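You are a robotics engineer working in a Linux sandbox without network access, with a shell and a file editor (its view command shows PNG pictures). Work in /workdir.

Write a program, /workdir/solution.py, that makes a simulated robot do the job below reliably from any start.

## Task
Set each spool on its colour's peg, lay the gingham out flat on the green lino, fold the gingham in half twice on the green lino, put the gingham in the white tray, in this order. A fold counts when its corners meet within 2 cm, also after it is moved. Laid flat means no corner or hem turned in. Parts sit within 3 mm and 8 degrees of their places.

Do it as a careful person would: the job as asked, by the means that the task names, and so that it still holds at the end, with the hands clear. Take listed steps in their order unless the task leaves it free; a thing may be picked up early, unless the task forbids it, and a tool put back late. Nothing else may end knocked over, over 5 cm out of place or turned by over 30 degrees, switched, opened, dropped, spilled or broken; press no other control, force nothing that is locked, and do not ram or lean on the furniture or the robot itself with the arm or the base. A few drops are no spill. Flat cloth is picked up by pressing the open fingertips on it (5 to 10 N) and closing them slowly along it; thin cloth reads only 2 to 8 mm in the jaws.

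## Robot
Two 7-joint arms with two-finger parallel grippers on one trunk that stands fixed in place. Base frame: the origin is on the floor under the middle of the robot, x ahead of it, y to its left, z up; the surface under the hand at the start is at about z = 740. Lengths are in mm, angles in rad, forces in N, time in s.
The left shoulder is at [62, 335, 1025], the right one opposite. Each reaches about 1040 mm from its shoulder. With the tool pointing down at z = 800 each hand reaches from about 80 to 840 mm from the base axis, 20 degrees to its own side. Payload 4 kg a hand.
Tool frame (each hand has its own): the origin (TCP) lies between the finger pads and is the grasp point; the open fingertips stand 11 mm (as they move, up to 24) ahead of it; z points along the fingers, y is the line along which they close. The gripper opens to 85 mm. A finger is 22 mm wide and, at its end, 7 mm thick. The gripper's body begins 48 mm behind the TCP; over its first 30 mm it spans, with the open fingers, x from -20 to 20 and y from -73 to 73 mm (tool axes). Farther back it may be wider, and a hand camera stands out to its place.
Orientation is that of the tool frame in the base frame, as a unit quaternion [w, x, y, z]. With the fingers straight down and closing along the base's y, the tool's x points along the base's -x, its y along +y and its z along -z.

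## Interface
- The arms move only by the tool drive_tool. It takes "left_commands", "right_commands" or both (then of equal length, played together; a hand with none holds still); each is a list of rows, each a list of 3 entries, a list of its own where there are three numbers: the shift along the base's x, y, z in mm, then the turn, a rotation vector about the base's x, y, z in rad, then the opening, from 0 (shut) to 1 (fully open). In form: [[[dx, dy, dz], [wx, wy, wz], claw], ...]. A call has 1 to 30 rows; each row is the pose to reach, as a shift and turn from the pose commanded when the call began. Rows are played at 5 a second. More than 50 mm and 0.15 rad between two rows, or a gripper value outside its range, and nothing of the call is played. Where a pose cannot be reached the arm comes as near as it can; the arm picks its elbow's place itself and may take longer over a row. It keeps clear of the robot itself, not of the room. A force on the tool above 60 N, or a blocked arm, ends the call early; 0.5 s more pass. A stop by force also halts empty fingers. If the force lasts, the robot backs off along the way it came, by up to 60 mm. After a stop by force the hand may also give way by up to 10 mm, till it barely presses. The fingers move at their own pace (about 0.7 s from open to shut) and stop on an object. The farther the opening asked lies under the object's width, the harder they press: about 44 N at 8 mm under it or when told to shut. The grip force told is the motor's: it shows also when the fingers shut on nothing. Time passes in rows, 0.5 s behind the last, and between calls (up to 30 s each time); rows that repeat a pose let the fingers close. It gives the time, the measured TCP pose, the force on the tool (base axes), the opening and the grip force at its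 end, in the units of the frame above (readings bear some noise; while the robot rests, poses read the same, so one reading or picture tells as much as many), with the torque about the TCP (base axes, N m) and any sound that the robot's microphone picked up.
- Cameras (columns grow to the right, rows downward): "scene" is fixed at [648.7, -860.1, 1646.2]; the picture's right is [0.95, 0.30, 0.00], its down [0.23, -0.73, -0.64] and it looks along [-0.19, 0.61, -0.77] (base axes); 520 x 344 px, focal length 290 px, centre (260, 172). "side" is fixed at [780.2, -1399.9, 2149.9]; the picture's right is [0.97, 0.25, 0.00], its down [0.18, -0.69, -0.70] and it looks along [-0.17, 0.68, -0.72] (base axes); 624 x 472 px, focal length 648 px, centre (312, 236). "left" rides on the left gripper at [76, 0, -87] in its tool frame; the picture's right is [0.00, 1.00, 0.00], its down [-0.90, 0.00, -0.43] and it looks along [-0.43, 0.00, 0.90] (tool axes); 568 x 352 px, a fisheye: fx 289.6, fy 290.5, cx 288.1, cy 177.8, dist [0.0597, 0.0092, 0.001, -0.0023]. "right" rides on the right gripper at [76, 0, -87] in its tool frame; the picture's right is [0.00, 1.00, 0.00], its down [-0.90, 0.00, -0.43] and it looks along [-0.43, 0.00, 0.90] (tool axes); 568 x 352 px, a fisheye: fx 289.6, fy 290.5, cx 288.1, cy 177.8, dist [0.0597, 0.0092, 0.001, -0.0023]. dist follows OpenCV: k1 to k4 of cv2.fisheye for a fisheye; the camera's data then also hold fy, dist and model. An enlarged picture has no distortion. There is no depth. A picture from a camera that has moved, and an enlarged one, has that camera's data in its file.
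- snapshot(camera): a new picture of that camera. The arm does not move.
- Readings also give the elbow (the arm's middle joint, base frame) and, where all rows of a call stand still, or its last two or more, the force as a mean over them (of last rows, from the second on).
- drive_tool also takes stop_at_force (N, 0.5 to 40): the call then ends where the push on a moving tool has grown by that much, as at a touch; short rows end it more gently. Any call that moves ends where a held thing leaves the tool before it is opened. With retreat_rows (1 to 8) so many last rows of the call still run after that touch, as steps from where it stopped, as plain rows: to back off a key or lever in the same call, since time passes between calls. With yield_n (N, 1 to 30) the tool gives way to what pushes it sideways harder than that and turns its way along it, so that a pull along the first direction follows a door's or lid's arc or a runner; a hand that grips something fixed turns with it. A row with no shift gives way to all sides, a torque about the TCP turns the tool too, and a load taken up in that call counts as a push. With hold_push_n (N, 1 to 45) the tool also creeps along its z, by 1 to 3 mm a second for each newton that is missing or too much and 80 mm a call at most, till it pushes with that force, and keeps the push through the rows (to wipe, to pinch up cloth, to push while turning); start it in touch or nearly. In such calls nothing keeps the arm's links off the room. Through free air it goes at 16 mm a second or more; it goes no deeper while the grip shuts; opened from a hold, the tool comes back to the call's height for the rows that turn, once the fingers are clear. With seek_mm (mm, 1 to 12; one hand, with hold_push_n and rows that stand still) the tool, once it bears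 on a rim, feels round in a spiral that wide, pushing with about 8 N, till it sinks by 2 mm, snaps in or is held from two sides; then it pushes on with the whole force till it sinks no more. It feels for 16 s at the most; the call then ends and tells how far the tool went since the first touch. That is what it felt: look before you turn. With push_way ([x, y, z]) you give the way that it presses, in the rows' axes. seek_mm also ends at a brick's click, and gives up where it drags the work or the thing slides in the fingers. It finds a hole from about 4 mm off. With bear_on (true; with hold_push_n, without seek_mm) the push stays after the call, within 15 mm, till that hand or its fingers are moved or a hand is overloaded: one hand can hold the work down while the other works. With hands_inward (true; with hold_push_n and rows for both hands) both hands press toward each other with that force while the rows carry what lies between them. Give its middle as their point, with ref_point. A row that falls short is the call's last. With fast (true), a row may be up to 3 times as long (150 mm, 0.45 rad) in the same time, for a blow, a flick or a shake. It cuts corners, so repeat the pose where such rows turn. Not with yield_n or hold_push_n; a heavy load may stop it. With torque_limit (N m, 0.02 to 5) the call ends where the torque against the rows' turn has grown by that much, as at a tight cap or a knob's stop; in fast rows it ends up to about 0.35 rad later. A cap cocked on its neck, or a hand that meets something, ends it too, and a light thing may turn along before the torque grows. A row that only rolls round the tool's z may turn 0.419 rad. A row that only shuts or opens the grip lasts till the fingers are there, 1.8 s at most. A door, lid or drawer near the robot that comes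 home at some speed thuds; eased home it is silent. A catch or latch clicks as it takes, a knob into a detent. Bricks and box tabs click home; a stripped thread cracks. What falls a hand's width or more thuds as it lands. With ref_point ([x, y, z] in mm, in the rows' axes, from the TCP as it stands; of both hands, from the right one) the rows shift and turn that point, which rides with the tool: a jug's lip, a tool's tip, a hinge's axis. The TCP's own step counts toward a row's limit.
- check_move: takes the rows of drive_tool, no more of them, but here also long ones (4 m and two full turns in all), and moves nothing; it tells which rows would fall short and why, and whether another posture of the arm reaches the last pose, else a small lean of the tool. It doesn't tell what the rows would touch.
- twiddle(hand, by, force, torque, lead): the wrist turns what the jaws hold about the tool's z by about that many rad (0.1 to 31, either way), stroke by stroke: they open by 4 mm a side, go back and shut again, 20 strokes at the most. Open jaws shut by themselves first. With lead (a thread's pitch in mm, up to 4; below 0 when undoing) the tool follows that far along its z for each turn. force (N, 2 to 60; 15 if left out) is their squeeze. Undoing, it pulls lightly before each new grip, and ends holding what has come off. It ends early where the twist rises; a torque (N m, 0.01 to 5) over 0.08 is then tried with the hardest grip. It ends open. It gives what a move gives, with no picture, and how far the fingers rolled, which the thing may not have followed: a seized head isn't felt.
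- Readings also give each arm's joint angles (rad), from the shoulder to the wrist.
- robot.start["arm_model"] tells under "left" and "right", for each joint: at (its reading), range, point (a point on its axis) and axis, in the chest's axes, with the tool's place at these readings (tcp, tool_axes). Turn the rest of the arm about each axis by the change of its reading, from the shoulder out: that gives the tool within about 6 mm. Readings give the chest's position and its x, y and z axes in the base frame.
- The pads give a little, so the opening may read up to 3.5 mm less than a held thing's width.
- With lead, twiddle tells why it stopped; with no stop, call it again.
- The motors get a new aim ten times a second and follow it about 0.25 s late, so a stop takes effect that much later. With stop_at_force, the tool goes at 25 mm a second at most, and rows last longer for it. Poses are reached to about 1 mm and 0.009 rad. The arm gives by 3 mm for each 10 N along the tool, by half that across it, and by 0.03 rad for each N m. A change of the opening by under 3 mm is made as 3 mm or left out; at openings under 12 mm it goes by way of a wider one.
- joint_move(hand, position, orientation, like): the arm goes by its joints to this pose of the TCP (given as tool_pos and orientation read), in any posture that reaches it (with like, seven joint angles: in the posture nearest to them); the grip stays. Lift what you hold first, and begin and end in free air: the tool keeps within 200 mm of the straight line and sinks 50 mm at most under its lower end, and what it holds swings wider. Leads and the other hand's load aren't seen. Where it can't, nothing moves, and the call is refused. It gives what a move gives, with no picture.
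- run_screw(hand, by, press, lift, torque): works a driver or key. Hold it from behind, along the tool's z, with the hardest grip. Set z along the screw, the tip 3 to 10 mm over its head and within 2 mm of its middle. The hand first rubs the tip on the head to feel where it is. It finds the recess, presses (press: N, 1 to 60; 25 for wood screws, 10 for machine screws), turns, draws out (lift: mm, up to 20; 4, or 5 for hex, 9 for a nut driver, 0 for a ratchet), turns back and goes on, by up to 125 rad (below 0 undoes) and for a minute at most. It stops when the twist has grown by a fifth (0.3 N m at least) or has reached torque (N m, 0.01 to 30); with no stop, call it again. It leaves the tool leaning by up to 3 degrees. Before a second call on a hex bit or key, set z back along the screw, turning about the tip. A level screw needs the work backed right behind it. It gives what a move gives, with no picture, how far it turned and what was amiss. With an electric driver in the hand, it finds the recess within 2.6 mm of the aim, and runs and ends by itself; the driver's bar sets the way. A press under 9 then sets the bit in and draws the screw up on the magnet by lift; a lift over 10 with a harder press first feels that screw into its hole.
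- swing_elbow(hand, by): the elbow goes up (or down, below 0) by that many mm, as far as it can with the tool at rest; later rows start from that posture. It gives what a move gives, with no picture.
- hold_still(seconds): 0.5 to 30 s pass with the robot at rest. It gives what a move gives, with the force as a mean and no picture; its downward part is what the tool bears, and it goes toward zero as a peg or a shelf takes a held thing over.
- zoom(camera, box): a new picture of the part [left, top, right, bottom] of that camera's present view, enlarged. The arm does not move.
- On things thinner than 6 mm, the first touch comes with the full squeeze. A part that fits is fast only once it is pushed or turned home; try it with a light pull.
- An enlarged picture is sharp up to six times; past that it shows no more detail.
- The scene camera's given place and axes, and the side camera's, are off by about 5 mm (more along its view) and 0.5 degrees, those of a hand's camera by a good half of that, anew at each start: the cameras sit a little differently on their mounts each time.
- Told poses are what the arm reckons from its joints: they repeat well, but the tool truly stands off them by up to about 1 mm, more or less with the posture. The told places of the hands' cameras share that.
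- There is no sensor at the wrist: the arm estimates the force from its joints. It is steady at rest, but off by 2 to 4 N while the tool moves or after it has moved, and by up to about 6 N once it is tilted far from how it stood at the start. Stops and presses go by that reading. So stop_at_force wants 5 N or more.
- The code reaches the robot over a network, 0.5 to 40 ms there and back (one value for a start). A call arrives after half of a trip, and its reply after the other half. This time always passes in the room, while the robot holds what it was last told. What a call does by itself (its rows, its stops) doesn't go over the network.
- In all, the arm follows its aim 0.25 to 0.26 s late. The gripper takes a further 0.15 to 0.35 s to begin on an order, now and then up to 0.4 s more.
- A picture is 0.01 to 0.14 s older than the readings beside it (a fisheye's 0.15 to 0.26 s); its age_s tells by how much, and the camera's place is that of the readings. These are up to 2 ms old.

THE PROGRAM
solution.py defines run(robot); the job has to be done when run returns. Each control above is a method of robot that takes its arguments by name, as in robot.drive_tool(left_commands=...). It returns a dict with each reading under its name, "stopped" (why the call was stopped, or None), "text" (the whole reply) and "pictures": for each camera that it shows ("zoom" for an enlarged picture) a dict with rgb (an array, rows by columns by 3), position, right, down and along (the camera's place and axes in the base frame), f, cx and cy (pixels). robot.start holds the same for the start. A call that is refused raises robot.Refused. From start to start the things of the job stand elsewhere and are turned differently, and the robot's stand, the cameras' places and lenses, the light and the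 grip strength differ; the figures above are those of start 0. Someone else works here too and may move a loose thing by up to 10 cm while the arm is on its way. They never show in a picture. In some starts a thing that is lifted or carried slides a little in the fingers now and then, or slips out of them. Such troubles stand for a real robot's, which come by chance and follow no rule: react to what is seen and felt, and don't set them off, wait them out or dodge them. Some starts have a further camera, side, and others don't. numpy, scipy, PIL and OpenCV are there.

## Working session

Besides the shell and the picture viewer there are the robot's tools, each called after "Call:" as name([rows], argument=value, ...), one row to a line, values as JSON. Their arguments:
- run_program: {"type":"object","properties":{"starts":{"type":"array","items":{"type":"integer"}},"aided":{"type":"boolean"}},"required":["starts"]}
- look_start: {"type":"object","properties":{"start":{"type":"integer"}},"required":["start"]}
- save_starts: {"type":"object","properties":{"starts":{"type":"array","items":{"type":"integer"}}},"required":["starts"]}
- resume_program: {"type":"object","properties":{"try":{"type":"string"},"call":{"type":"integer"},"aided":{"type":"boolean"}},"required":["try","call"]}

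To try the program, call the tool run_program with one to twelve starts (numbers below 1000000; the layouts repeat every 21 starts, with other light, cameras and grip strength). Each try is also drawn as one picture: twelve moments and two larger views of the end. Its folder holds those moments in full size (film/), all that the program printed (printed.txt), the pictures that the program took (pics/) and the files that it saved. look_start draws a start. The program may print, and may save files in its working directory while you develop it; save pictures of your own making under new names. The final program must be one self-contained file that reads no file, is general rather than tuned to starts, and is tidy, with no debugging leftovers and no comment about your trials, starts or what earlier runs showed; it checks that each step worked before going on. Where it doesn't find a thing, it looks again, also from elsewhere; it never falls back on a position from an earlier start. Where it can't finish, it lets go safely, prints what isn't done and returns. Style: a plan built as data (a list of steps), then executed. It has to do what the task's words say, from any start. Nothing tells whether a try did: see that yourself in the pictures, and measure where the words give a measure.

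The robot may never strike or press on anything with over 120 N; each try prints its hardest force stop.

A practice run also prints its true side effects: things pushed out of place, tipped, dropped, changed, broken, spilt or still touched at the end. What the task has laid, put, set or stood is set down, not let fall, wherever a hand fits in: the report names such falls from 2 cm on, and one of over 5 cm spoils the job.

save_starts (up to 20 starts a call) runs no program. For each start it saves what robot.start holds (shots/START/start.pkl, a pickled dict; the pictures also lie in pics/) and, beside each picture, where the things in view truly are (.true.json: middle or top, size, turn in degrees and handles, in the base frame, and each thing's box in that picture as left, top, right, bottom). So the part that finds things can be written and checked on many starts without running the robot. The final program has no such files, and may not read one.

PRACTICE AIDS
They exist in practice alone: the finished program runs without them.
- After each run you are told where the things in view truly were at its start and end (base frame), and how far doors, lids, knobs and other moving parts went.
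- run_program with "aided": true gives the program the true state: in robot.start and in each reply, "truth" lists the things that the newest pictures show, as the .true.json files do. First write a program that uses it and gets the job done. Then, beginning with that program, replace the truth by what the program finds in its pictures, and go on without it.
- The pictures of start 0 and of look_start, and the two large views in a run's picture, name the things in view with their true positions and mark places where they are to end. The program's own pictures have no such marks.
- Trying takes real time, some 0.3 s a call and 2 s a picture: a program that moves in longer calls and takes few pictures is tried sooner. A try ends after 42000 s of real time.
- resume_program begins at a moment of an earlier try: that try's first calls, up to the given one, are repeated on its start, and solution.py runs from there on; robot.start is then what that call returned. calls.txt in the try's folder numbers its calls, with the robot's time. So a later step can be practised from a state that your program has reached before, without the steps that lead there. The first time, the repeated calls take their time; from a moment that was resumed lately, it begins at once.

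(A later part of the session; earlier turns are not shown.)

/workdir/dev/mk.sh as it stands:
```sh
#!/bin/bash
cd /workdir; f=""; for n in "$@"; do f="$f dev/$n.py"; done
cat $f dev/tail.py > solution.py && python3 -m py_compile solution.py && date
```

```bash
cd /workdir && cat dev/all.sh && wc -l dev/*.py | tail -80 | sort -n | tail -30 && cat dev/fold.py
```

```text
#!/bin/bash
/workdir/dev/mk.sh motion see seecloth bench spools tray cloth fold plan log clog x full "$@"
    26 dev/e49.py
    26 dev/e55.py
    26 dev/e7.py
    27 dev/e54.py
    31 dev/e32.py
    31 dev/e36.py
    31 dev/log.py
    32 dev/e48.py
    32 dev/e52.py
    33 dev/e38.py
    33 dev/e47.py
    34 dev/e56.py
    37 dev/e39.py
    37 dev/y.py
    39 dev/e51.py
    40 dev/e57.py
    43 dev/e53.py
    44 dev/plan.py
    61 dev/seecloth_v1.py
    68 dev/tray.py
    83 dev/fold_v1.py
   122 dev/seecloth.py
   171 dev/fold_v2.py
   183 dev/fold_v4.py
   185 dev/motion.py
   188 dev/fold.py
   194 dev/fold_v3.py
   267 dev/spools.py
   307 dev/see.py
  5244 total


# ---------------------------------------------------------------- folding

Fold = collections.namedtuple("Fold", "line rolls lean drag pinches")
FIRST_FOLD = Fold(np.pi / 2, {"left": 0.0, "right": np.pi}, 0.0, 350.0, [(-1, 44)])
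SECOND_FOLD = Fold(np.pi, {"left": -np.pi, "right": 0.0}, 0.3, 290.0, [(7, 32), (11, 35), (5, 30), (14, 40), (8, 33)])
FOLD_STROKE, HELD_AHEAD = 20.0, 12.0
TOW_WIDTH, TOW_DEPTH, TOW_TILT = 32.0, 4.0, 0.17
TRAILER, STEER = 152.0, 0.55


def edge_pose(fold, hand, xy, line, depth, width):
    """The pose that leans inward, with the outer corners of the fingertips just over the cloth, that far from its edge."""
    inward = -side_of(hand) * toward(line)
    pose = Pose(at(xy + depth * inward, TABLE + 9), line + fold.rolls[hand], fold.lean * inward, width)
    return pose.shifted(11 * at(np.cos(fold.lean) * inward, np.sin(fold.lean)) - tip_ahead(width) * pose.axes[:, 2])


def held_point(pose):
    return pose.p + HELD_AHEAD * pose.axes[:, 2]


def tow_path(hitch, facing, goal, way):
    """The places and headings of a towed cloth's front that bring it to the goal, heading about that way."""
    path = []
    while (goal - hitch) @ way > 1 and len(path) < 60:
        axle = hitch - TRAILER * toward(facing)
        aim = goal + ((axle - goal) @ way + 170) * way
        steer = np.clip(3 * wrap(heading(aim - axle) - facing), -STEER, STEER)
        step = min(20.0, (goal - hitch) @ way)
        hitch, facing = hitch + step * toward(facing + steer), facing + step * np.sin(steer) / TRAILER
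        path.append((hitch, facing, (goal - hitch) @ way))
    return path


class Folder:
    """Folds the cloth by lifting its middle line and laying it down to one side, and tows it into the tray."""

    def __init__(self, cloth, tray):
        self.cloth, self.tray, self.bench, self.arms = cloth, tray, cloth.bench, cloth.arms
        self.spine_way = self.depth = self.breadth = None

    def find_middles(self, fold):
        """Each hand's end of the stripe's edge that runs through the middle of the cloth, and the heading of that line."""
        cloth, bench = self.cloth, self.bench
        ends = dict(zip(HANDS, cloth.sheet.edge_middles(toward(fold.line))[::2]))
        span = ends["left"] - ends["right"]
        line, way = fold.line + wrap(heading(span) - fold.line), across(unit(span))
        wave = 1j * np.sign(stripes(cloth.view, ends["right"], way, unit(span), norm(span) - 4).imag)
        over = {hand: edge_pose(fold, hand, ends[hand], line, 0, FULL_OPENING).shifted(50 * UP) for hand in HANDS}
        bench.park("left")
        for hand in reversed(HANDS):
            bench.swing_to(hand, reachable(hand, over[hand].shifted(at(45 * side_of(hand) * unit(span), 130))))
        bench.move({hand: [over[hand]] for hand in HANDS})
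        for hand in HANDS:
            view = Map([bench.picture(hand, FINGERTIPS)], TABLE + 2, ends[hand], 60, 0.5)
            top(view)  # dev
            seen = stripes(view, ends[hand], way, -side_of(hand) * unit(span), 4 + CHECK)
            print("  middle off", round(np.angle(seen / wave) / (2 * np.pi) * CHECK, 1))  # dev
            ends[hand] = ends[hand] + np.angle(seen / wave) / (2 * np.pi) * CHECK * way
        return ends, line

    def lay_over(self, fold, line, end):
        """Lifts the cloth till both halves hang and lays it down, so that the fold comes to lie at the end."""
        arms, move, sheet = self.arms, self.cloth.move_abreast, self.cloth.sheet
        left, right = (held_point(arms.pose(hand)) for hand in HANDS)
        middle, gap, way = (left + right)[:2] / 2, norm(left - right) + 2, across(toward(fold.line))
        self.spine_way, self.depth, self.breadth = way, sheet.extent(way).mean() / 2, sheet.extent(across(way)).mean()

        def stage(xy, height, angle=fold.line):
            poses = {}
            for hand in HANDS:
                outward = side_of(hand) * toward(angle)
                place = at(xy + gap / 2 * outward, TABLE + height)
                pose = reachable(hand, Pose(place + HELD_AHEAD * UP, angle + fold.rolls[hand], -fold.lean * outward, 0))
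                poses[hand] = off_shoulder(hand, pose.shifted(place - held_point(pose)))
            return poses

        start = end - fold.drag * way
        move([stage(middle, height, line) for height in (110, self.depth + 25)], step=30)
        move([stage(middle + t * (start - middle), self.depth + 25, line + t * (fold.line - line)) for t in (0.25, 0.5, 0.75, 1)], step=35)
        arms.rest(1.0)
        state("hang"); glance(self.bench, start)  # dev
        self.cloth.check_hold(HANDS)
        move([stage(end - back * way, height) for back, height in
              ((fold.drag, self.depth), (0.62 * fold.drag, self.depth - 33), (FOLD_STROKE + 25, 38), (FOLD_STROKE - 5, 19))], step=25)
        state(f"laid {miss()}")  # dev
        arms.grip({hand: 34 for hand in HANDS})
        self.cloth.press(HANDS, 3)
        self.cloth.bear({hand: [arms.pose(hand).shifted(at(FOLD_STROKE * way, 0))] for hand in HANDS}, 3)
        arms.move({hand: [arms.pose(hand).shifted(at(8 * way, rise)) for rise in (25, 60)] for hand in HANDS}, step=20)
        return end - self.depth / 2 * way

    def check_fold(self, outline):
        """Layers that do not lie on each other make the outline larger than half the cloth."""
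        self.cloth.sheet = sheet = Sheet(outline)
        deeper, broader = sheet.extent(self.spine_way) - self.depth, sheet.extent(across(self.spine_way)) - self.breadth
        state(f"FOLD deeper {deeper} broader {broader} flaw {sheet.flaw:.1f} miss {miss()}")  # dev
        if abs(deeper).max() > 14 or abs(broader).max() > 18 or sheet.flaw > 15:
            raise Trouble("the corners do not meet")

    def tray_lane(self):
        """The x at which the twice folded cloth lies before the tray."""
        return np.clip(self.tray.middle[0] - 300 * self.tray.way[0], 410, 465)

    def fold_once(self):
        """Lifts the cloth by the middles of its side hems and lays it down toward the robot."""
        cloth = self.cloth
        end = np.array([max(self.tray_lane() - SIDE / 4, cloth.near_end + 30), cloth.place[1]])
        fold = FIRST_FOLD._replace(drag=min(FIRST_FOLD.drag, cloth.far_end - end[0]))
        ends, line = self.find_middles(fold)
        cloth.pinch({hand: edge_pose(fold, hand, ends[hand], line, *fold.pinches[0]) for hand in HANDS})
        self.check_fold(cloth.inspect(self.lay_over(fold, line, end))[0])

    def holds_all_layers(self, hand):
        """Whether lino shows right under the lifted pleat, as it does not if a layer was left behind."""
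        picture, pose = self.bench.picture(hand, FINGERTIPS), self.arms.pose(hand)
        inward = unit(pose.lean)
        places = held_point(pose)[:2] + lattice(np.arange(-4, 4.1), np.arange(-2, 2.1, 0.5)) @ np.array([across(inward), inward])
        red, green, _ = picture.sample(np.array([at(xy, TABLE + 3) for xy in places]))[0].reshape(9, -1, 3).mean(1).T
        print("  under", " ".join(f"{v:.2f}" for v in np.log((red + 3) / (green + 3))))  # dev
        return self.cloth.holds([hand]) and np.min((red + 3) / (green + 3)) < 1.05

    def fold_twice(self):
        """Lifts the strip by the middles of its long edges, with a pinch so narrow that it takes both layers."""
        cloth, fold = self.cloth, SECOND_FOLD
        ends, line = self.find_middles(fold)
        for hand in HANDS:
            for depth, width in fold.pinches:
                pose = edge_pose(fold, hand, ends[hand], line, depth, width)
                caught = cloth.gather({hand: pose}, 10) and self.holds_all_layers(hand)
                peek(self.bench, [hand])  # dev
                if caught:
                    break
                cloth.put_back({hand: pose})
            else:
                raise Trouble("the fingers do not take both layers")
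        end = np.array([max(self.tray_lane(), cloth.near_end + 30 + SIDE / 4), max(cloth.strip[0] + 65, -190)])
        self.check_fold(self.find_square(self.lay_over(fold, line, end)))

    def find_square(self, near):
        """The outline of the folded cloth that lies about there, on the lino or in the tray."""
        tray = self.tray
        self.bench.park("left")
        view = Map([self.bench.look("right", near, 400, box=WIDE)], TABLE + 6, near, 230)
        in_tray, at_tray = (view.box(tray.middle, tray.way, half, half) for half in (TRAY_INSIDE, TRAY_HALF + 22))
        white = np.percentile(view.saturation[in_tray & view.seen], 25) if (in_tray & view.seen).any() else 0
        cloth = view.gingham((self.bench.table.at(self.cloth.wood, view.xy) > 0.5) & ~in_tray)
        cloth &= ~at_tray | (view.saturation > white + 0.11)
        outlines = view.outlines(view.grown(view.grown(view.grown(view.grown(cloth, -2), 10), -20), 12))
        top(view)  # dev
        if not outlines or area(outlines[0]) < 100 ** 2:
            raise Trouble("the folded gingham is not where it was")
        return view.outlines(view.filled(hull(view.xy[cloth & view.grown(view.filled(outlines[0]), 5)])))[0]

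    def tow(self):
        """Takes the folded cloth by the middle of its second fold and draws it over the rim into the tray."""
        hand, arms, tray = "right", self.arms, self.tray
        front, rear = self.cloth.sheet.edge_middles(self.spine_way)[::2]
        facing, hitch = heading(front - rear), front - TOW_DEPTH * unit(front - rear)
        path = tow_path(hitch, facing, tray.middle + (self.depth / 2 - 10) * tray.way, tray.way)
        if not path:
            raise Trouble("the gingham lies askew on the tray")
        roll = min(np.pi / 2 * np.arange(-5, 6, 2), key=lambda r: max(abs(f + r - mid_yaw(hand, p)) for p, f, _ in path))
        way = toward(facing)
        pose = over_table(hitch + 22 * TOW_TILT * way, facing + roll, TOW_WIDTH).but(lean=-TOW_TILT * way).shifted(8 * UP)
        if self.cloth.gather({hand: pose}, creep=at(-0.42 * TOW_WIDTH * way, 0)):
            peek(self.bench, [hand])  # dev
            arms.go(hand, *[Pose(at(p, TABLE + min(np.interp(left, [0, 25, 70], [34, 50, 74]), 54 + 3 * i)), f + roll, width=0)
                            for i, (p, f, left) in enumerate(path)])
        end = arms.pose(hand)
        self.spine_way = toward(end.yaw - roll)
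        arms.grip({hand: 34})
        arms.go(hand, *[arms.pose(hand).shifted(at(8 * self.spine_way, rise)) for rise in (25, 70)], step=20)
        return end.p[:2] - self.depth / 2 * self.spine_way

    def put_away(self):
        near = self.cloth.sheet.middle
        for _ in range(5):
            self.tray.find()
            outline = self.find_square(near)
            self.check_fold(outline)
            state(f"TRAY over {self.tray.overhang(outline):.0f}")  # dev
            if self.tray.overhang(outline) < 0:
                return
            near = self.tow()
        raise Trouble("the gingham is not inside the tray")
```

```bash
cd /workdir && cat dev/motion.py dev/plan.py dev/e57.py dev/e56.py dev/e46.py dev/e43.py
```

```text
import collections
import contextlib
import itertools

import cv2
import numpy as np
from scipy.spatial.transform import Rotation

HANDS = ("left", "right")
SHOULDER = {"left": np.array([62.0, 335.0, 1025.0]), "right": np.array([62.0, -335.0, 1025.0])}
UPPER_ARM, FOREARM, HAND_LENGTH = 421.0, 314.0, 310.0
FULL_OPENING = 85.0
DOWN = np.diag([-1.0, 1.0, -1.0])
CAMERA_AT = np.array([76.0, 0.0, -87.0])
UP = np.array([0.0, 0.0, 1.0])


def norm(v):
    return float(np.linalg.norm(v))


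def unit(v):
    v = np.asarray(v, float)
    return v / max(norm(v), 1e-9)


def at(xy, z):
    return np.array([xy[0], xy[1], z], float)


def heading(v):
    return float(np.arctan2(v[1], v[0]))


def toward(angle):
    return np.array([np.cos(angle), np.sin(angle)])


def across(v):
    return np.array([-v[1], v[0]], float)


def wrap(angle, period=2 * np.pi):
    return (angle + period / 2) % period - period / 2


def rotation(vector):
    return Rotation.from_rotvec(vector).as_matrix()


def other(hand):
    return HANDS[hand == "left"]


def side_of(hand):
    return np.sign(SHOULDER[hand][1])


def tip_ahead(width):
    """How far the fingertips stand ahead of the TCP at this opening."""
    return float(np.sqrt(57.15 ** 2 - (width / 2 - 4.9) ** 2) - 32.8)


class Pose:
    """A hand's place, its yaw (not wrapped), the way and angle its tips lean, and its opening."""

    def __init__(self, p, yaw, lean=(0.0, 0.0), width=FULL_OPENING):
        self.p, self.yaw = np.array(p, float), float(yaw)
        self.lean, self.width = np.array(lean, float), float(width)

    @property
    def axes(self):
        return rotation([self.lean[1], -self.lean[0], 0]) @ rotation([0, 0, self.yaw]) @ DOWN

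    def but(self, **changes):
        return Pose(**{**vars(self), **changes})

    def shifted(self, shift):
        return self.but(p=self.p + shift)

    def blend(self, goal, t):
        return Pose(**{k: v + t * (vars(goal)[k] - v) for k, v in vars(self).items()})


def split_axes(axes):
    """The yaw and lean of a tool frame."""
    z = axes[:, 2]
    lean = unit(z[:2]) * np.arccos(np.clip(-z[2], -1, 1))
    upright = rotation([lean[1], -lean[0], 0]).T @ axes
    return heading(-upright[:, 0]), lean


def mid_yaw(hand, p):
    """The yaw at which the wrist's last joint stands in the middle of its range."""
    return heading(np.asarray(p)[:2] - SHOULDER[hand][:2]) + np.pi


def easy_yaw(hand, p, yaw, period=np.pi):
    """Of the yaws that are alike, the one that leaves the wrist most room."""
    middle = mid_yaw(hand, p)
    return middle + wrap(yaw - middle, period)


def in_reach(hand, pose, margin=30.0):
    z = pose.axes[:, 2]
    arm = pose.p - HAND_LENGTH * z - SHOULDER[hand]
    d = norm(arm)
    if not 265 < d < UPPER_ARM + FOREARM - margin:
        return False
    along = (d * d + UPPER_ARM ** 2 - FOREARM ** 2) / (2 * d)
    elbow = along * arm / d + np.sqrt(UPPER_ARM ** 2 - along ** 2) * unit(UP - arm * arm[2] / d ** 2)
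    return unit(arm - elbow) @ z > np.cos(1.9)


def reachable(hand, pose):
    """The pose, with the tips leaning away from the shoulder as far as the arm needs."""
    outward = unit(pose.p[:2] - SHOULDER[hand][:2])
    for angle in np.arange(0, 1.3, 0.03):
        trial = pose.but(lean=pose.lean + angle * outward)
        if in_reach(hand, trial):
            return trial
    return pose


class Arms:
    """Moves the hands through absolute poses."""

    def __init__(self, robot):
        self.robot, self.last = robot, robot.start
        self.asked = {h: 0.0 if self.last[h + "_finger_force"] > 5 else self.opening(h) for h in HANDS}

    def opening(self, hand):
        return min(float(self.last[hand + "_gripper_width"]), FULL_OPENING)

    def force(self, hand):
        return np.array(self.last[hand + "_force"], float)

    def pose(self, hand):
        w, x, y, z = self.last[hand + "_orientation"]
        yaw, lean = split_axes(Rotation.from_quat([x, y, z, w]).as_matrix())
        p = self.last[hand + "_tool_pos"]
        roll = self.last[hand + "_joint angles"][6] * (1 if hand == "left" else -1)
        guess = mid_yaw(hand, p) - roll
        return Pose(p, guess + wrap(yaw - guess), lean, self.asked[hand])

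    def move(self, paths, step=45.0, turn=0.14, **options):
        """Takes each hand through its list of poses; the lists are equally long and played together."""
        now = {h: self.pose(h) for h in paths}
        rows = {h: [] for h in paths}
        for goals in zip(*paths.values()):
            legs = [(now[h], goal) for h, goal in zip(paths, goals)]
            count = max(self.rows_needed(a, b, step, turn) for a, b in legs)
            for h, (a, b) in zip(paths, legs):
                rows[h] += [a.blend(b, (i + 1) / count) for i in range(count)]
                now[h] = b
        for first in range(0, len(next(iter(rows.values()))), 30):
            part = {h: rows[h][first:first + 30] for h in paths}
            self.last = self.robot.drive_tool(**{h + "_commands": self.encode(h, part[h]) for h in paths}, **options)
            self.asked.update({h: part[h][-1].width for h in paths})
            if self.last["stopped"]:
                return False
            if "hold_push_n" not in options and any(norm(self.pose(h).p - part[h][-1].p) > 8 for h in paths):
                return False
        return True

    @staticmethod
    def rows_needed(a, b, step, turn):
        tilt, roll = norm(b.lean - a.lean), abs(b.yaw - a.yaw)
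        upright = max(norm(a.lean), norm(b.lean)) < 0.5
        angle = np.hypot(tilt, roll) * 1.05 if upright else tilt + roll
        return int(max(1, np.ceil(norm(b.p - a.p) / step), np.ceil(angle / turn)))

    def encode(self, hand, poses):
        base = self.pose(hand)
        return [[(q.p - base.p).tolist(), Rotation.from_matrix(q.axes @ base.axes.T).as_rotvec().tolist(),
                 float(np.clip(q.width / FULL_OPENING, 0, 1))] for q in poses]

    def go(self, hand, *poses, **options):
        return self.move({hand: poses}, **options)

    def grip(self, widths):
        self.move({h: [self.pose(h).but(width=w)] for h, w in widths.items()})

    def rest(self, seconds=0.5):
        self.last = self.robot.hold_still(seconds=seconds)


# ---------------------------------------------------------------- the plan

Step = collections.namedtuple("Step", "name act let_go steps_back")
MOST_SETBACKS = 8


def make_plan(bench):
    spools, tray = Spools(bench), Tray(bench)
    cloth = Cloth(bench, spools, tray)
    folder = Folder(cloth, tray)
    return [
        Step("look the table over", bench.get_ready, bench.go_home, 0),
        Step("set each spool on its peg", spools.set_all, spools.recover, 0),
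        Step("make room on the lino", cloth.make_room, cloth.let_go, 0),
        Step("lay the gingham out flat", cloth.lay_flat, cloth.let_go, 0),
        Step("fold the gingham in half", folder.fold_once, cloth.let_go, 1),
        Step("fold it in half again", folder.fold_twice, cloth.let_go, 2),
        Step("put the gingham in the tray", folder.put_away, cloth.let_go, 3),
        Step("see that the spools are still on their pegs", spools.set_all, spools.recover, 0),
        Step("take the hands clear", bench.go_home, bench.go_home, 0),
    ]


def run(robot):
    plan, done, setbacks = make_plan(Bench(robot)), 0, 0
    plan = dev_plan(robot, plan)  # dev
    while done < len(plan):
        step = plan[done]
        try:
            print(stamp(), "==", step.name)  # dev
            step.act()
            done += 1
        except Exception as trouble:
            print(_tb.format_exc()[-500:]) if not isinstance(trouble, Trouble) else 0  # dev
            print(f"could not {step.name}: {trouble}")
            with contextlib.suppress(Trouble, robot.Refused):
                step.let_go()
            done, setbacks = done - step.steps_back, setbacks + 1
            if setbacks > MOST_SETBACKS:
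                print("not done:", "; ".join(left.name for left in plan[done:]))
                return
    print("the job is done")
def turned(pose,vec,about):
    R=rotation(vec); yaw,lean=split_axes(R@pose.axes); return pose.but(p=about+R@(pose.p-about),yaw=pose.yaw+wrap(yaw-pose.yaw),lean=lean)
def run(robot):
    global GL; GL=('side',)
    B=begin(robot,3000); l,r,p=KNOWN[os.getcwd().split('start')[-1]]; B.offsets={'left':np.array(l),'right':np.array(r)}
    A=B.arms; A.rest(); S=Spools(B); T=Tray(B); C=Cloth(B,S,T); F=Folder(C,T); f=SECOND_FOLD._replace(rolls={'left':0.,'right':0.},lean=.45); f0=f._replace(lean=0.)
    P=dict(push=6,al=0,wo=44,lo=.5,do=13,wq=44,dq=11,dy=0,drag=300,first='both',taut=0,tilt=.6,run=30,stroke=0); P.update(VAR.get(RUN,{})); print(P)
    O,Q=np.array([320.,-51.6]),np.array([511.,-52.5+P['dy']]); X=toward(0); Y=toward(np.pi/2); box=(184,100,392,308); h='right'
    B.go_home(); ends={'left':O,'right':Q}; hands=HANDS
    over={k:edge_pose(f,k,ends[k],np.pi,0,85).shifted(50*UP) for k in HANDS}
    for hand in reversed(hands): B.swing_to(hand, reachable(hand, over[hand].shifted(at(45 * side_of(hand) * -X, 130))))
    poses={'left':edge_pose(f._replace(lean=P['lo']),'left',O,np.pi,P['do'],P['wo']),'right':edge_pose(f0,h,Q,np.pi,P['dq'],P['wq'])}
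    for ks in {'left':(['left'],[h]),'right':([h],['left']),'both':(HANDS,)}[P['first']]:
        B.move({k:[poses[k].shifted(30*UP),poses[k]] for k in ks}); n=P['push']; C.press(ks,n); C.bear({k:[A.pose(k).but(width=0)] for k in ks},n); C.rise(ks,14); state('pinched')
    peek(B,[h],box)
    o=held_point(A.pose('left')); gap=norm((held_point(A.pose(h))-o)[:2])+P['taut']; al=P['al']; print('gap',gap)
    def stage(xy,z,ang=np.pi/2,tilt=0,g=0):
        out={}
        for k in hands:
            o=side_of(k)*toward(ang); place=at(xy+(gap+g)/2*o,TABLE+z)
            pose=Pose(place+12*UP,ang+f.rolls[k]+2*np.pi*0,-(P['lo'] if k=='left' else P.get('lr',0))*o,0); pose=reachable(k,turned(pose,[0,tilt,0],place)); out[k]=off_shoulder(k,pose.shifted(place-held_point(pose)))
        return out
    go=lambda st,**kw: B.move({k:[s[k] for s in st] for k in hands},**kw)
    mid=o[:2]+gap/2*X; y=-40.
    def tell(tag,w):
        c=TC()[[2,1,0,3] if w<0 else [3,0,1,2]]; e=held_point(A.pose(h)); u=(e[0]-c[:,0])*w
        return f"{tag}:{np.round(u-u[1:3].mean()).astype(int).tolist()}".replace(' ','')
    go([stage(mid,50,np.pi),stage(mid,120,np.pi),stage(mid,203,np.pi)]+[stage(mid+t*(np.array([500,y])-mid),203,np.pi-t*np.pi/2) for t in (.25,.5,.75,1)],step=30)
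    w=-1
    for name,g,path in P['paths']:
        D=path[0][0]; end=np.array([430.,y]); pts=[(end-w*b*X,z,w*t) for b,z,t in path]
        go([stage(pts[0][0],203,tilt=pts[0][2])],step=30); A.rest(1.); txt=[tell('hang',w),str(np.round(TC()[[2,1,0,3] if w<0 else [3,0,1,2]][:,2]-TABLE).astype(int).tolist())]
        for xy,z,t in pts:
            go([stage(xy,z,tilt=t)],step=g or 25); txt.append(tell(z,w))
        c=TC()[[2,1,0,3] if w<0 else [3,0,1,2]]
        print('hang',name,w,*txt[:2]); print('hang   ',*txt[3:],'side',np.round(c[:,1]-c[1:3,1].mean()).astype(int).tolist(),miss()[-1]); peek(B,[h],box)
        go([stage(end-w*60*X,120),stage(end-w*100*X,203)],step=30)
def TL(t,run=40,z=20): return [(320,178,t),(218,145,t),(run+25,38,t),(run,z+2,t),(0,z,t)]
WIG=[(320,178,0),(240,140,0),(225,165,0),(180,110,0),(165,140,0),(120,60,0),(105,90,0),(55,30,0),(45,50,0),(0,18,0)]
VAR={137:dict(paths=[('t.7',0,TL(.7)),('t1',0,TL(1.,40,18)),('rub',0,TL(0,70,15)),('t.7 fast',48,[(330,195,.7),(65,38,.7),(40,22,.7),(0,20,.7)]),('wig',0,WIG),('t.7 rub',0,TL(.7,70,15))])}
def turned(pose,vec,about):
    R=rotation(vec); yaw,lean=split_axes(R@pose.axes); return pose.but(p=about+R@(pose.p-about),yaw=pose.yaw+wrap(yaw-pose.yaw),lean=lean)
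def run(robot):
    global GL; GL=('side',)
    B=begin(robot,3000); l,r,p=KNOWN[os.getcwd().split('start')[-1]]; B.offsets={'left':np.array(l),'right':np.array(r)}
    A=B.arms; A.rest(); S=Spools(B); T=Tray(B); C=Cloth(B,S,T); F=Folder(C,T); f=SECOND_FOLD; f0=f._replace(lean=0.)
    P=dict(push=6,al=0,wo=44,lo=.3,do=15,wq=44,dq=11,dy=0,drag=300,first='right',taut=0,tilt=.6,run=30,stroke=0); P.update(VAR.get(RUN,{})); print(P)
    O,Q=np.array([320.,-51.6]),np.array([511.,-52.5+P['dy']]); X=toward(0); Y=toward(np.pi/2); box=(184,100,392,308); h='right'
    B.go_home(); ends={'left':O,'right':Q}; hands=HANDS
    over={k:edge_pose(f,k,ends[k],np.pi,0,85).shifted(50*UP) for k in HANDS}
    for hand in reversed(hands): B.swing_to(hand, reachable(hand, over[hand].shifted(at(45 * side_of(hand) * -X, 130))))
    poses={'left':edge_pose(f._replace(lean=P['lo']),'left',O,np.pi,P['do'],P['wo']),'right':edge_pose(f0,h,Q,np.pi,P['dq'],P['wq'])}
    for ks in {'left':(['left'],[h]),'right':([h],['left']),'both':(HANDS,)}[P['first']]:
        B.move({k:[poses[k].shifted(30*UP),poses[k]] for k in ks}); n=P['push']; C.press(ks,n); C.bear({k:[A.pose(k).but(width=0)] for k in ks},n); C.rise(ks,14); state('pinched')
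    peek(B,[h],box)
    o=held_point(A.pose('left')); gap=norm((held_point(A.pose(h))-o)[:2])+P['taut']; al=P['al']; print('gap',gap)
    def stage(xy,z,a=0,tilt=0):
        out={}; places={'left':at(xy,TABLE+z+gap*np.sin(a)),'right':at(xy+gap*np.cos(a)*X,TABLE+z)}; leans={'left':max(P['lo']-a,0),'right':-min(a,.35)}
        for k in hands:
            pose=Pose(places[k]+12*UP,np.pi+f.rolls[k],leans[k]*X,0); pose=reachable(k,turned(pose,[tilt,0,0],places[k])); out[k]=off_shoulder(k,pose.shifted(places[k]-held_point(pose)))
        return out
    go=lambda st,**kw: B.move({k:[s[k] for s in st] for k in hands},**kw)
    H=178*np.cos(al); end=np.array([340.,-175.]); D=P['drag']; t=P['tilt']
    go([stage(o[:2],50,al*.3),stage(o[:2],120,al),stage(o[:2],H+25,al),stage(end+D*Y,H+25,al)],step=30); A.rest(1.); state(f'hang {miss()}'); peek(B,[h],(150,0,426,276))
    go([stage(end+b*Y,z,a,tt) for b,z,a,tt in ((D,H,al,0),(.66*D,H-33,al*.7,t*.4),(P['run']+25,38,0,t),(P['run'],22,0,t),(0,20,0,t))],step=25); state(f'hang laid {miss()}'); peek(B,[h],box)
    if P['stroke']:
        A.grip({k:34 for k in HANDS}); C.press(HANDS,3); C.bear({k:[A.pose(k).shifted([0,-20,0])] for k in HANDS},3)
        A.move({k:[A.pose(k).shifted([0,-8,z]) for z in (25,60)] for k in HANDS},step=20)
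    else:
        n=np.array([0,np.cos(t),np.sin(t)]); A.move({k:[A.pose(k).but(width=20).shifted(9*n*np.sin(t))]*2 for k in hands})
        A.move({k:[A.pose(k).shifted([0,-y,z]) for y,z in ((24,14),(36,60))] for k in hands},step=12)
    state(f'FOLD {miss()}')
    B.lift_clear('left'); B.swing_to('left',parked('left')); top(Map([B.look('right',(420,-90),330,box=WIDE)],TABLE+5,(420,-90),140,.5))
VAR={133:dict(tilt=0,stroke=1,run=10,first='both'),134:dict(dq=-2,al=.3,push=5,tilt=0,stroke=1,run=10)}
def run(robot):
    global GL; GL=('side',)
    B=begin(robot,3000); l,r,p=KNOWN[os.getcwd().split('start')[-1]]; B.offsets={'left':np.array(l),'right':np.array(r)}
    B.arms.rest(); B.survey(); S=Spools(B); B.park('right'); S.find_stand()
    T=Tray(B); C=Cloth(B,S,T); F=Folder(C,T); C.make_room()
    if RUN in FROM_FLAT:
        C.sheet=Sheet(C.find()[0]); state(f'flat {C.sheet.sides}'); F.fold_once()
    else:
        C.sheet=Sheet(C.inspect(np.array([420.,-47]))[0]); state(f'strip {C.sheet.sides}')
    F.fold_twice(); F.put_away()
FROM_FLAT=()
SKIP=(); LIM=1400
def P0(t): return [(0,44,t),(0,33,t),(0,24,t),(0,14,.6*t),(0,5,0)]
def P1(t): return [(35,44,t),(25,28,t),(22,16,t),(15,10,.5*t),(0,6,0)]
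VARS=[dict(w=31,s=30.5,path=P1(.3)),dict(w=38,s=30.5,path=P1(.3)),dict(w=35,s=30.5,path=P0(.4))]
V={}; VN=[int(os.getcwd().split('start')[-1])]
def vary():
    VN[0]+=1; V.update(VARS[VN[0]%len(VARS)]); print('  var',VN[0]%len(VARS))
```

```bash
cd /workdir && cat dev/cloth.py
```

```text
# ---------------------------------------------------------------- the cloth

PINCH_WIDTH, PINCH_PUSH = 40.0, 6.0
GOOD_CORNER = 0.15
MOST_LAYS = 40
FACING_YAWS = {"left": np.pi / 2, "right": 3 * np.pi / 2}


def yaw_along(hand, way):
    """The yaw at which the fingers close along this way, so that it points to the other hand at a yaw of pi."""
    return np.pi + wrap(heading(way) + side_of(hand) * np.pi / 2)


def over_table(xy, yaw, width=PINCH_WIDTH):
    return Pose(at(xy, TABLE + tip_ahead(width) + 7), yaw, width=width)


def hem_pose(hand, hem, abreast=False):
    """The pose just over the cloth in which the fingers close along the hem; abreast, with the camera over the cloth."""
    if abreast:
        return over_table(hem.xy + 12 * hem.inward + (V['s'] - 45) * hem.along,
                          easy_yaw(hand, hem.xy, heading(-hem.inward), 2 * np.pi), V['w'])
    return over_table(hem.xy + FROM_HEM * hem.inward, yaw_along(hand, hem.along))


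def arms_apart(poses):
    """How far each hand is from the other arm, seen from above."""
    return min(np.linalg.norm(np.linspace(SHOULDER[hand], poses[hand].p, 40)[:, :2] - poses[other(hand)].p[:2], axis=1).min()
               for hand in HANDS)


class Cloth:
    """Lays the gingham out flat."""

    def __init__(self, bench, spools, tray):
        self.bench, self.arms, self.spools, self.tray = bench, bench.arms, spools, tray
        self.place = self.strip = self.near_end = self.far_end = self.wood = self.levels = self.view = self.sheet = None
        self.last_way = 1

    def choose_place(self):
        """Looks the table over and finds the widest strip of free lino."""
        self.bench.survey()
        view, lino = self.bench.table, self.bench.lino
        cloth = view.gingham()
        bare = view.grown(view.grown(view.lino | view.grown(cloth, 12), 12), -12)
        ys, x = view.xy[:, 0, 1], 510.0
        blocked = ys[np.any(~bare & (abs(view.xy[..., 0] - x) < SIDE / 2), 1)]
        room = abs(ys[:, None] - blocked).min(1) - SIDE / 2
        y = ys[np.argmax(np.minimum(room, 50) - 0.1 * abs(ys))]
        self.place, self.strip = np.array([x, y]), (blocked[blocked < y].max(), blocked[blocked > y].min())
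        ahead = ~bare & (abs(view.xy[..., 1] - y) < SIDE / 2 - 20) & (view.xy[..., 0] > x + SIDE / 2)
        self.near_end, self.far_end = view.xy[lino, 0].min(), np.min(view.xy[ahead, 0] - 30, initial=780)
        if self.wood is None:
            self.wood = view.grown(view.grown(~view.lino & ~view.grown(cloth, 20), -3), 4)
        board = view.box(self.spools.board, self.spools.way, 170, 95)
        self.levels = {TABLE + 35: view.distance(view.grown(view.grown(self.wood & ~board, -6), 4)),
                       STAND_TOP + SPOOL_LENGTH + 2: view.distance(view.box(self.spools.stand, self.spools.way, 152, 32))}
        print(stamp(), "place", self.place, self.strip, self.near_end, self.far_end)  # dev

    def make_room(self):
        """Slides the tray a little way off if the cloth would hardly fit beside it."""
        self.choose_place()
        self.tray.find()
        lacking = SIDE + 85 - (self.strip[1] - self.strip[0])
        if lacking > 15 and not self.tray.slid:
            self.tray.slide(min(lacking, TRAY_PLAY))
            self.tray.find()
            self.wood = None
            self.choose_place()
        print(stamp(), "tray", self.tray.middle, np.degrees(heading(self.tray.way)), TRUTH.get("white tray"))  # dev

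    def read(self, pictures, middle, half=330):
        self.view = view = Map(pictures, TABLE + 2, middle, half)
        outlines = view.outlines(view.gingham(self.bench.table.at(self.wood, view.xy) > 0.5))
        if not outlines or area(outlines[0]) < (np.min(half) / 3.5) ** 2:
            raise Trouble("the gingham is not in sight")
        corners = find_corners(view, outlines[0])
        show(view, outlines[0], corners)  # dev
        return outlines[0], corners

    def inspect(self, middle):
        """The outline and corners of the cloth that lies about there, seen with both hands."""
        return self.read(self.bench.look_with_both([middle + [0, 115 * side_of(h)] for h in HANDS], 470), middle)

    def find(self):
        """The outline and corners of the cloth, wherever on the table it lies."""
        with contextlib.suppress(Trouble):
            outline, corners = self.inspect(self.place)
            if abs(outline - self.place).max() < 300:
                return outline, corners
        self.choose_place()
        return self.read(self.bench.overview, (540, -85), np.array([400, 640]))

    def can_pinch(self, hand, pose):
        return in_reach(hand, pose, 20) and abs(pose.yaw - mid_yaw(hand, pose.p)) < 2.6 \
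            and clearance(self.bench.table, self.levels, pose) > 0

    def bear(self, paths, push):
        """Takes the hands through these poses while they press down."""
        self.arms.move(paths, step=8, hold_push_n=push, push_way=[0, 0, -1])

    def press(self, hands, push):
        self.bear({hand: [self.arms.pose(hand).shifted(-4 * UP)] * 4 for hand in hands}, push)

    def gather(self, poses, push=PINCH_PUSH, creep=None):
        """Presses the open fingertips on the cloth, shuts them, moving by creep meanwhile, and lifts a little."""
        arms = self.arms
        self.bench.travel_both(poses)
        self.press(poses, push)
        if creep is not None:
            self.bear({hand: [arms.pose(hand).but(width=pose.width * (1 - t)).shifted(t * creep) for t in np.linspace(0, 1, 7)[1:]]
                       for hand, pose in poses.items()}, push)
        self.bear({hand: [arms.pose(hand).but(width=0)] for hand in poses}, push)
        self.rise(poses, 28)
        state("pinched")  # dev
        return self.holds(poses)

    def put_back(self, poses):
        """Lowers what the fingers have gathered and draws it flat again by opening them."""
        self.arms.move({hand: [pose.but(width=0)] for hand, pose in poses.items()}, step=15)
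        self.press(poses, PINCH_PUSH)
        self.bear({hand: [self.arms.pose(hand).but(width=pose.width + 2)] for hand, pose in poses.items()}, PINCH_PUSH)
        self.rise(poses, 20)

    def pinch(self, poses):
        if not self.gather(poses):
            self.put_back(poses)
            raise Trouble("the fingers missed the cloth")

    def rise(self, hands, by):
        self.arms.move({hand: [self.arms.pose(hand).shifted(by * UP)] for hand in hands}, step=28)

    def holds(self, hands):
        return all(self.arms.opening(hand) > 0.9 for hand in hands)

    def check_hold(self, hands):
        if not self.holds(hands):
            raise Trouble("the cloth is not in the fingers")

    def take_hems(self, hems):
        """Looks at each hand's place on a hem from close by and pinches it."""
        abreast = len(hems) > 1
        self.bench.travel_both({hand: eye_pose(hand, hem.xy, 240, hem_pose(hand, hem, True).yaw if abreast else None)
                                for hand, hem in hems.items()})
        poses = {}
        for hand, hem in hems.items():
            found = [h for c in self.read([self.bench.picture(hand)], hem.xy, 130)[1] for h in c.hems
                     if norm(h.xy - hem.xy) < 25 and min(h.along @ hem.along, h.inward @ hem.inward) > 0.7]
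            view = self.view
            if not found and view.at(view.warmth, hem.xy + FROM_HEM * hem.inward) < 0.11:
                raise Trouble("a corner is no longer where it was seen")
            poses[hand] = hem_pose(hand, min(found or [hem], key=lambda h: norm(h.xy - hem.xy)), abreast)
        self.pinch(poses)

    def release(self, hands):
        self.arms.grip({hand: PINCH_WIDTH for hand in hands})
        self.rise(hands, 55)
        state("released")  # dev

    def let_go(self):
        """Lays down on the lino whatever the hands still hold, opens them and lifts them clear."""
        arms = self.arms
        holders = [hand for hand in HANDS if arms.asked[hand] == 0 and self.holds([hand])]
        for hand in HANDS:
            if hand not in holders[:1]:
                arms.grip({hand: 50})
                self.bench.lift_clear(hand)
        for hand in holders[:1]:
            with contextlib.suppress(Trouble):
                self.trail(hand)
            arms.grip({hand: 50})
        self.bench.go_home()

    def lane(self, hand):
        return self.place + [-200, -130 * side_of(hand)], self.place + [165, 25 + 180 * side_of(hand)]

    def trail(self, hand):
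        """Lifts the held cloth till it hangs free and lays it out behind the hand."""
        self.bench.park(other(hand))
        first, last = self.lane(hand)
        now, yaw = self.arms.pose(hand), yaw_along(hand, first - last)
        lift = [now.but(p=at(now.p, TABLE + 200)), Pose(at((now.p[:2] + self.place) / 2, TABLE + 450), now.yaw, width=0),
                Pose(at(first, TABLE + 470), yaw, width=0)]
        self.bench.go(hand, *[reachable(hand, pose) for pose in lift], step=35)
        self.arms.rest(1.0)
        lay = [Pose(at(first + t * (last - first), TABLE + z), yaw, width=0) for t, z in ((0.35, 300), (0.7, 130), (1, 60))]
        self.bench.go(hand, *[reachable(hand, pose) for pose in lay], step=28)
        state("trailed")  # dev
        self.check_hold([hand])

    def shake_out(self, outline):
        """Takes the heap by its top and draws it out, so that a corner trails behind."""
        view, middle = self.view, centroid(outline)
        inside = view.xy[view.grown(view.filled(outline), -15)][::23]
        options = ((hand, reachable(hand, over_table(xy, mid_yaw(hand, xy), 50)))
                   for xy in sorted(inside, key=lambda xy: norm(xy - middle))
                   for hand in sorted(HANDS, key=lambda h: norm(xy - SHOULDER[h][:2])))
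        hand, pose = next((option for option in options if self.can_pinch(*option)), (None, None))
        if not hand:
            raise Trouble("the gingham is out of reach")
        self.bench.park(other(hand))
        self.bench.travel(hand, pose.shifted((20 if area(outline) < 0.35 * SIDE ** 2 else 6) * UP))
        self.arms.grip({hand: 0})
        state("heap")  # dev
        if self.arms.opening(hand) < 1:
            self.arms.grip({hand: pose.width})
            self.pinch({hand: pose})
        return hand

    def abreast(self, middle, z, gap, yaws=None, turn=np.pi / 2):
        """Poses of the shut hands that far apart on a level line."""
        poses = {hand: Pose(at(middle + side_of(hand) * gap / 2 * toward(turn), TABLE + z),
                            yaws[hand] if yaws else np.pi, width=0) for hand in HANDS}
        return {hand: reachable(hand, within_reach(hand, pose)) for hand, pose in poses.items()}

    def move_abreast(self, stages, **options):
        self.bench.move({hand: [stage[hand] for stage in stages] for hand in HANDS}, **options)

    def gap(self):
        return norm(self.arms.pose("left").p - self.arms.pose("right").p)

    def hang(self, goal, height, yaws=None):
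        """Lifts the cloth by both hands and brings them side by side over the goal."""
        now = {hand: self.arms.pose(hand) for hand in HANDS}
        line, middle = now["left"].p - now["right"].p, (now["left"].p + now["right"].p)[:2] / 2
        turn = wrap(np.pi / 2 - heading(line))
        self.move_abreast([self.abreast(middle + t * (goal - middle), z * height, norm(line[:2]) - 4,
                                        {h: now[h].yaw + t * ((yaws[h] if yaws else np.pi) - now[h].yaw) for h in HANDS},
                                        heading(line) + t * turn)
                           for t, z in ((0, 0.33), (0.2, 0.66), (0.5, 0.95), (0.75, 1), (1, 1))], step=35)

    def draw_taut(self, middle, height, most, yaws=None):
        """Draws the hands apart till the cloth between them is taut; tells how far apart they are then."""
        for _ in range(4):
            goal = self.abreast(middle, height, max(self.gap(), most), yaws)
            free = self.arms.move({hand: [goal[hand]] for hand in HANDS}, stop_at_force=7)
            pull = (self.arms.force("right") - self.arms.force("left"))[1] / 2
            print("  stretch", round(self.gap()), round(pull, 1))  # dev
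            if free or pull > 2.5:
                break
        state("taut")  # dev
        self.check_hold(HANDS)
        return self.gap() - (0 if free else 7)

    def spread(self):
        """Hangs the cloth between the hands and lays it down behind them; tells how far apart they are."""
        end = self.place[0] + SIDE / 2 - 18
        start = np.array([end - 467, self.place[1]])
        self.hang(start, 385)
        gap = self.draw_taut(start, 385, 440)
        aside = max(gap - SIDE, 0) / 2
        self.move_abreast([self.abreast(start + [x, y], z, gap) for x, y, z in
                           ((0, 0, 368), (100, 0, 316), (422, aside, 64), (467, aside, 59))], step=25)
        state("laid")  # dev
        return gap

    def lay_by_sides(self, hems):
        """Hangs the cloth by two opposite hems, lays it down behind the hands and strokes the held pleat flat."""
        arms, way = self.arms, -np.sign(hems["left"].along[0])
        yaws = FACING_YAWS
        end = self.place + [way * (SIDE / 2 - 62), 0]
        start = np.array([np.clip(end[0] - way * 440, 215, self.far_end), end[1]])
        self.take_hems(hems)
        self.hang(start, 355, yaws)
        gap = self.draw_taut(start, 355, max(self.gap() + 6, SIDE - 28), yaws)

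        def stage(xy, tips, tilt=0.0):
            poses = self.abreast(xy, tips + tip_ahead(0), gap, yaws)
            return {hand: pose.but(lean=[way * tilt, 0]).shifted(tip_ahead(0) * np.array([-way * np.sin(tilt), 0, np.cos(tilt) - 1]))
                    if tilt else pose for hand, pose in poses.items()}

        landing = [stage(end - [way * back, 0], tips, tilt) for back, tips, tilt in V['path']]
        self.move_abreast([stage(start, 314), stage(start + [way * 105, 0], 276), stage(end - [way * (V['path'][0][0] + 40), 0], 50),
                           landing[0]], step=25)
        self.move_abreast(landing[1:], step=10)
        state("lowered")  # dev
        self.press(HANDS, PINCH_PUSH)
        self.bear({hand: [arms.pose(hand).but(width=V['w'] + 4)] for hand in HANDS}, PINCH_PUSH)
        self.bear({hand: [arms.pose(hand).shifted([way * 25, 0, 0])] for hand in HANDS}, 4)
        self.rise(HANDS, 55)
        self.last_way = way
        state("smoothed")  # dev

    def next_corner(self, holder, aim, adjacent):
        """Takes, with the free hand, the best corner of the cloth that trails behind the holder."""
        free, held = other(holder), self.arms.pose(holder)
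        yaw = yaw_along(free, held.p[:2] - aim)
        options = []
        for corner in self.read([self.bench.look(free, aim, 430, yaw + np.pi / 2, WIDE)], aim, 300)[1]:
            distance = norm(corner.xy - held.p[:2])
            for hem in corner.hems:
                pose = hem_pose(free, hem)
                if self.can_pinch(free, pose) and arms_apart({free: pose, holder: held}) > 165:
                    merit = min(corner.quality, 0.45) + (235 < distance < 345) * (0.5 if adjacent else 0.2 * (corner.quality > 0.15))
                    options.append((merit + distance / 4000 + 0.02 * hem.along @ unit(held.p[:2] - hem.xy), corner, hem))
        if not options:
            raise Trouble("no second corner is free")
        _, corner, hem = max(options, key=lambda option: option[0])
        print("  next", corner.xy, round(corner.quality, 2), round(norm(corner.xy - held.p[:2])))  # dev
        self.take_hems({free: hem})

    def open_out(self, holder, by_corner):
        """Opens the held cloth out, taking corner after corner with the free hand till two of them share a hem."""
        spread = False
        for _ in range(5):
            if not spread:
                self.trail(holder)
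            aim = self.place + [-40, 0] if spread else np.mean(self.lane(holder), 0) + [-50, -45 * side_of(holder)]
            self.next_corner(holder, aim, spread)
            spread, by_corner = by_corner, True
            if spread and self.spread() < 350:
                break
            self.release([holder])
            holder = other(holder)
        self.release([hand for hand in HANDS if self.arms.asked[hand] == 0])

    def best_pair(self, outline, corners):
        """Places on two opposite hems, near the ends of the hem between them, that the hands can take together; or None."""
        pairs, open_share = [], area(outline) / SIDE ** 2
        for left, right in itertools.permutations(corners, 2):
            line, front = left.xy - right.xy, (left.hem_toward(right.xy), right.hem_toward(left.xy))
            hems = {hand: corner.hems[corner.hems[0] is hem] for hand, corner, hem in zip(HANDS, (left, right), front)}
            shared = min(-front[0].along @ unit(line), front[1].along @ unit(line), front[0].inward @ front[1].inward) > 0.85
            square = min(-side_of(hand) * hem.inward @ unit(line) for hand, hem in hems.items()) > 0.7
            quality = min(left.quality, right.quality)
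            if shared and square and 270 < norm(line) < SIDE + 25 and unit(line)[1] > 0.6 and (quality > 0.2 or open_share > 0.65) \
                    and all(self.can_pinch(hand, hem_pose(hand, hem, True)) for hand, hem in hems.items()):
                pairs.append((quality + min(norm(line), SIDE) / 200 + 0.3 * self.last_way * front[0].inward[0], hems))
        return max(pairs, key=lambda pair: pair[0])[1] if pairs else None

    def lay_flat(self):
        """Lays the cloth down by a hem again and again; where that gains nothing, opens it out anew from a corner."""
        self.last_way, widest, idle = 1, 0, 0
        for attempt in range(MOST_LAYS):
            self.bench.untwist()
            outline, corners = self.find()
            self.sheet = Sheet(outline)
            print("  sheet", self.sheet.sides, round(self.sheet.flaw, 1), round(self.sheet.area / SIDE ** 2, 3))  # dev
            if self.sheet.is_flat():
                if not ENOUGH(): widest = 0  # dev
                else:  # dev
                 return
            idle = 0 if self.sheet.area > 1.015 * widest else idle + 1
            widest = max(widest, self.sheet.area)
            vary()  # dev
            pair = self.best_pair(outline, corners) if idle < (2 if widest < 0.9 * SIDE ** 2 else 5) else None
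            singles = [(hand, hem) for c in corners if c.quality > GOOD_CORNER for hem in c.hems
                       for hand in sorted(HANDS, key=lambda h: -side_of(h) * (c.xy - self.place)[1])
                       if self.can_pinch(hand, hem_pose(hand, hem))]
            try:
                if pair:
                    self.lay_by_sides(pair)
                    continue
                self.last_way, widest = 1, 0
                if singles:
                    hand, hem = singles[attempt % len(singles) if idle else 0]
                    self.bench.park(other(hand))
                    self.take_hems({hand: hem})
                    self.open_out(hand, True)
                else:
                    self.open_out(self.shake_out(outline), False)
            except Trouble as trouble:
                print(f"gingham: {trouble}; looking again")
                self.let_go()
        raise Trouble("the gingham does not lie flat")
```

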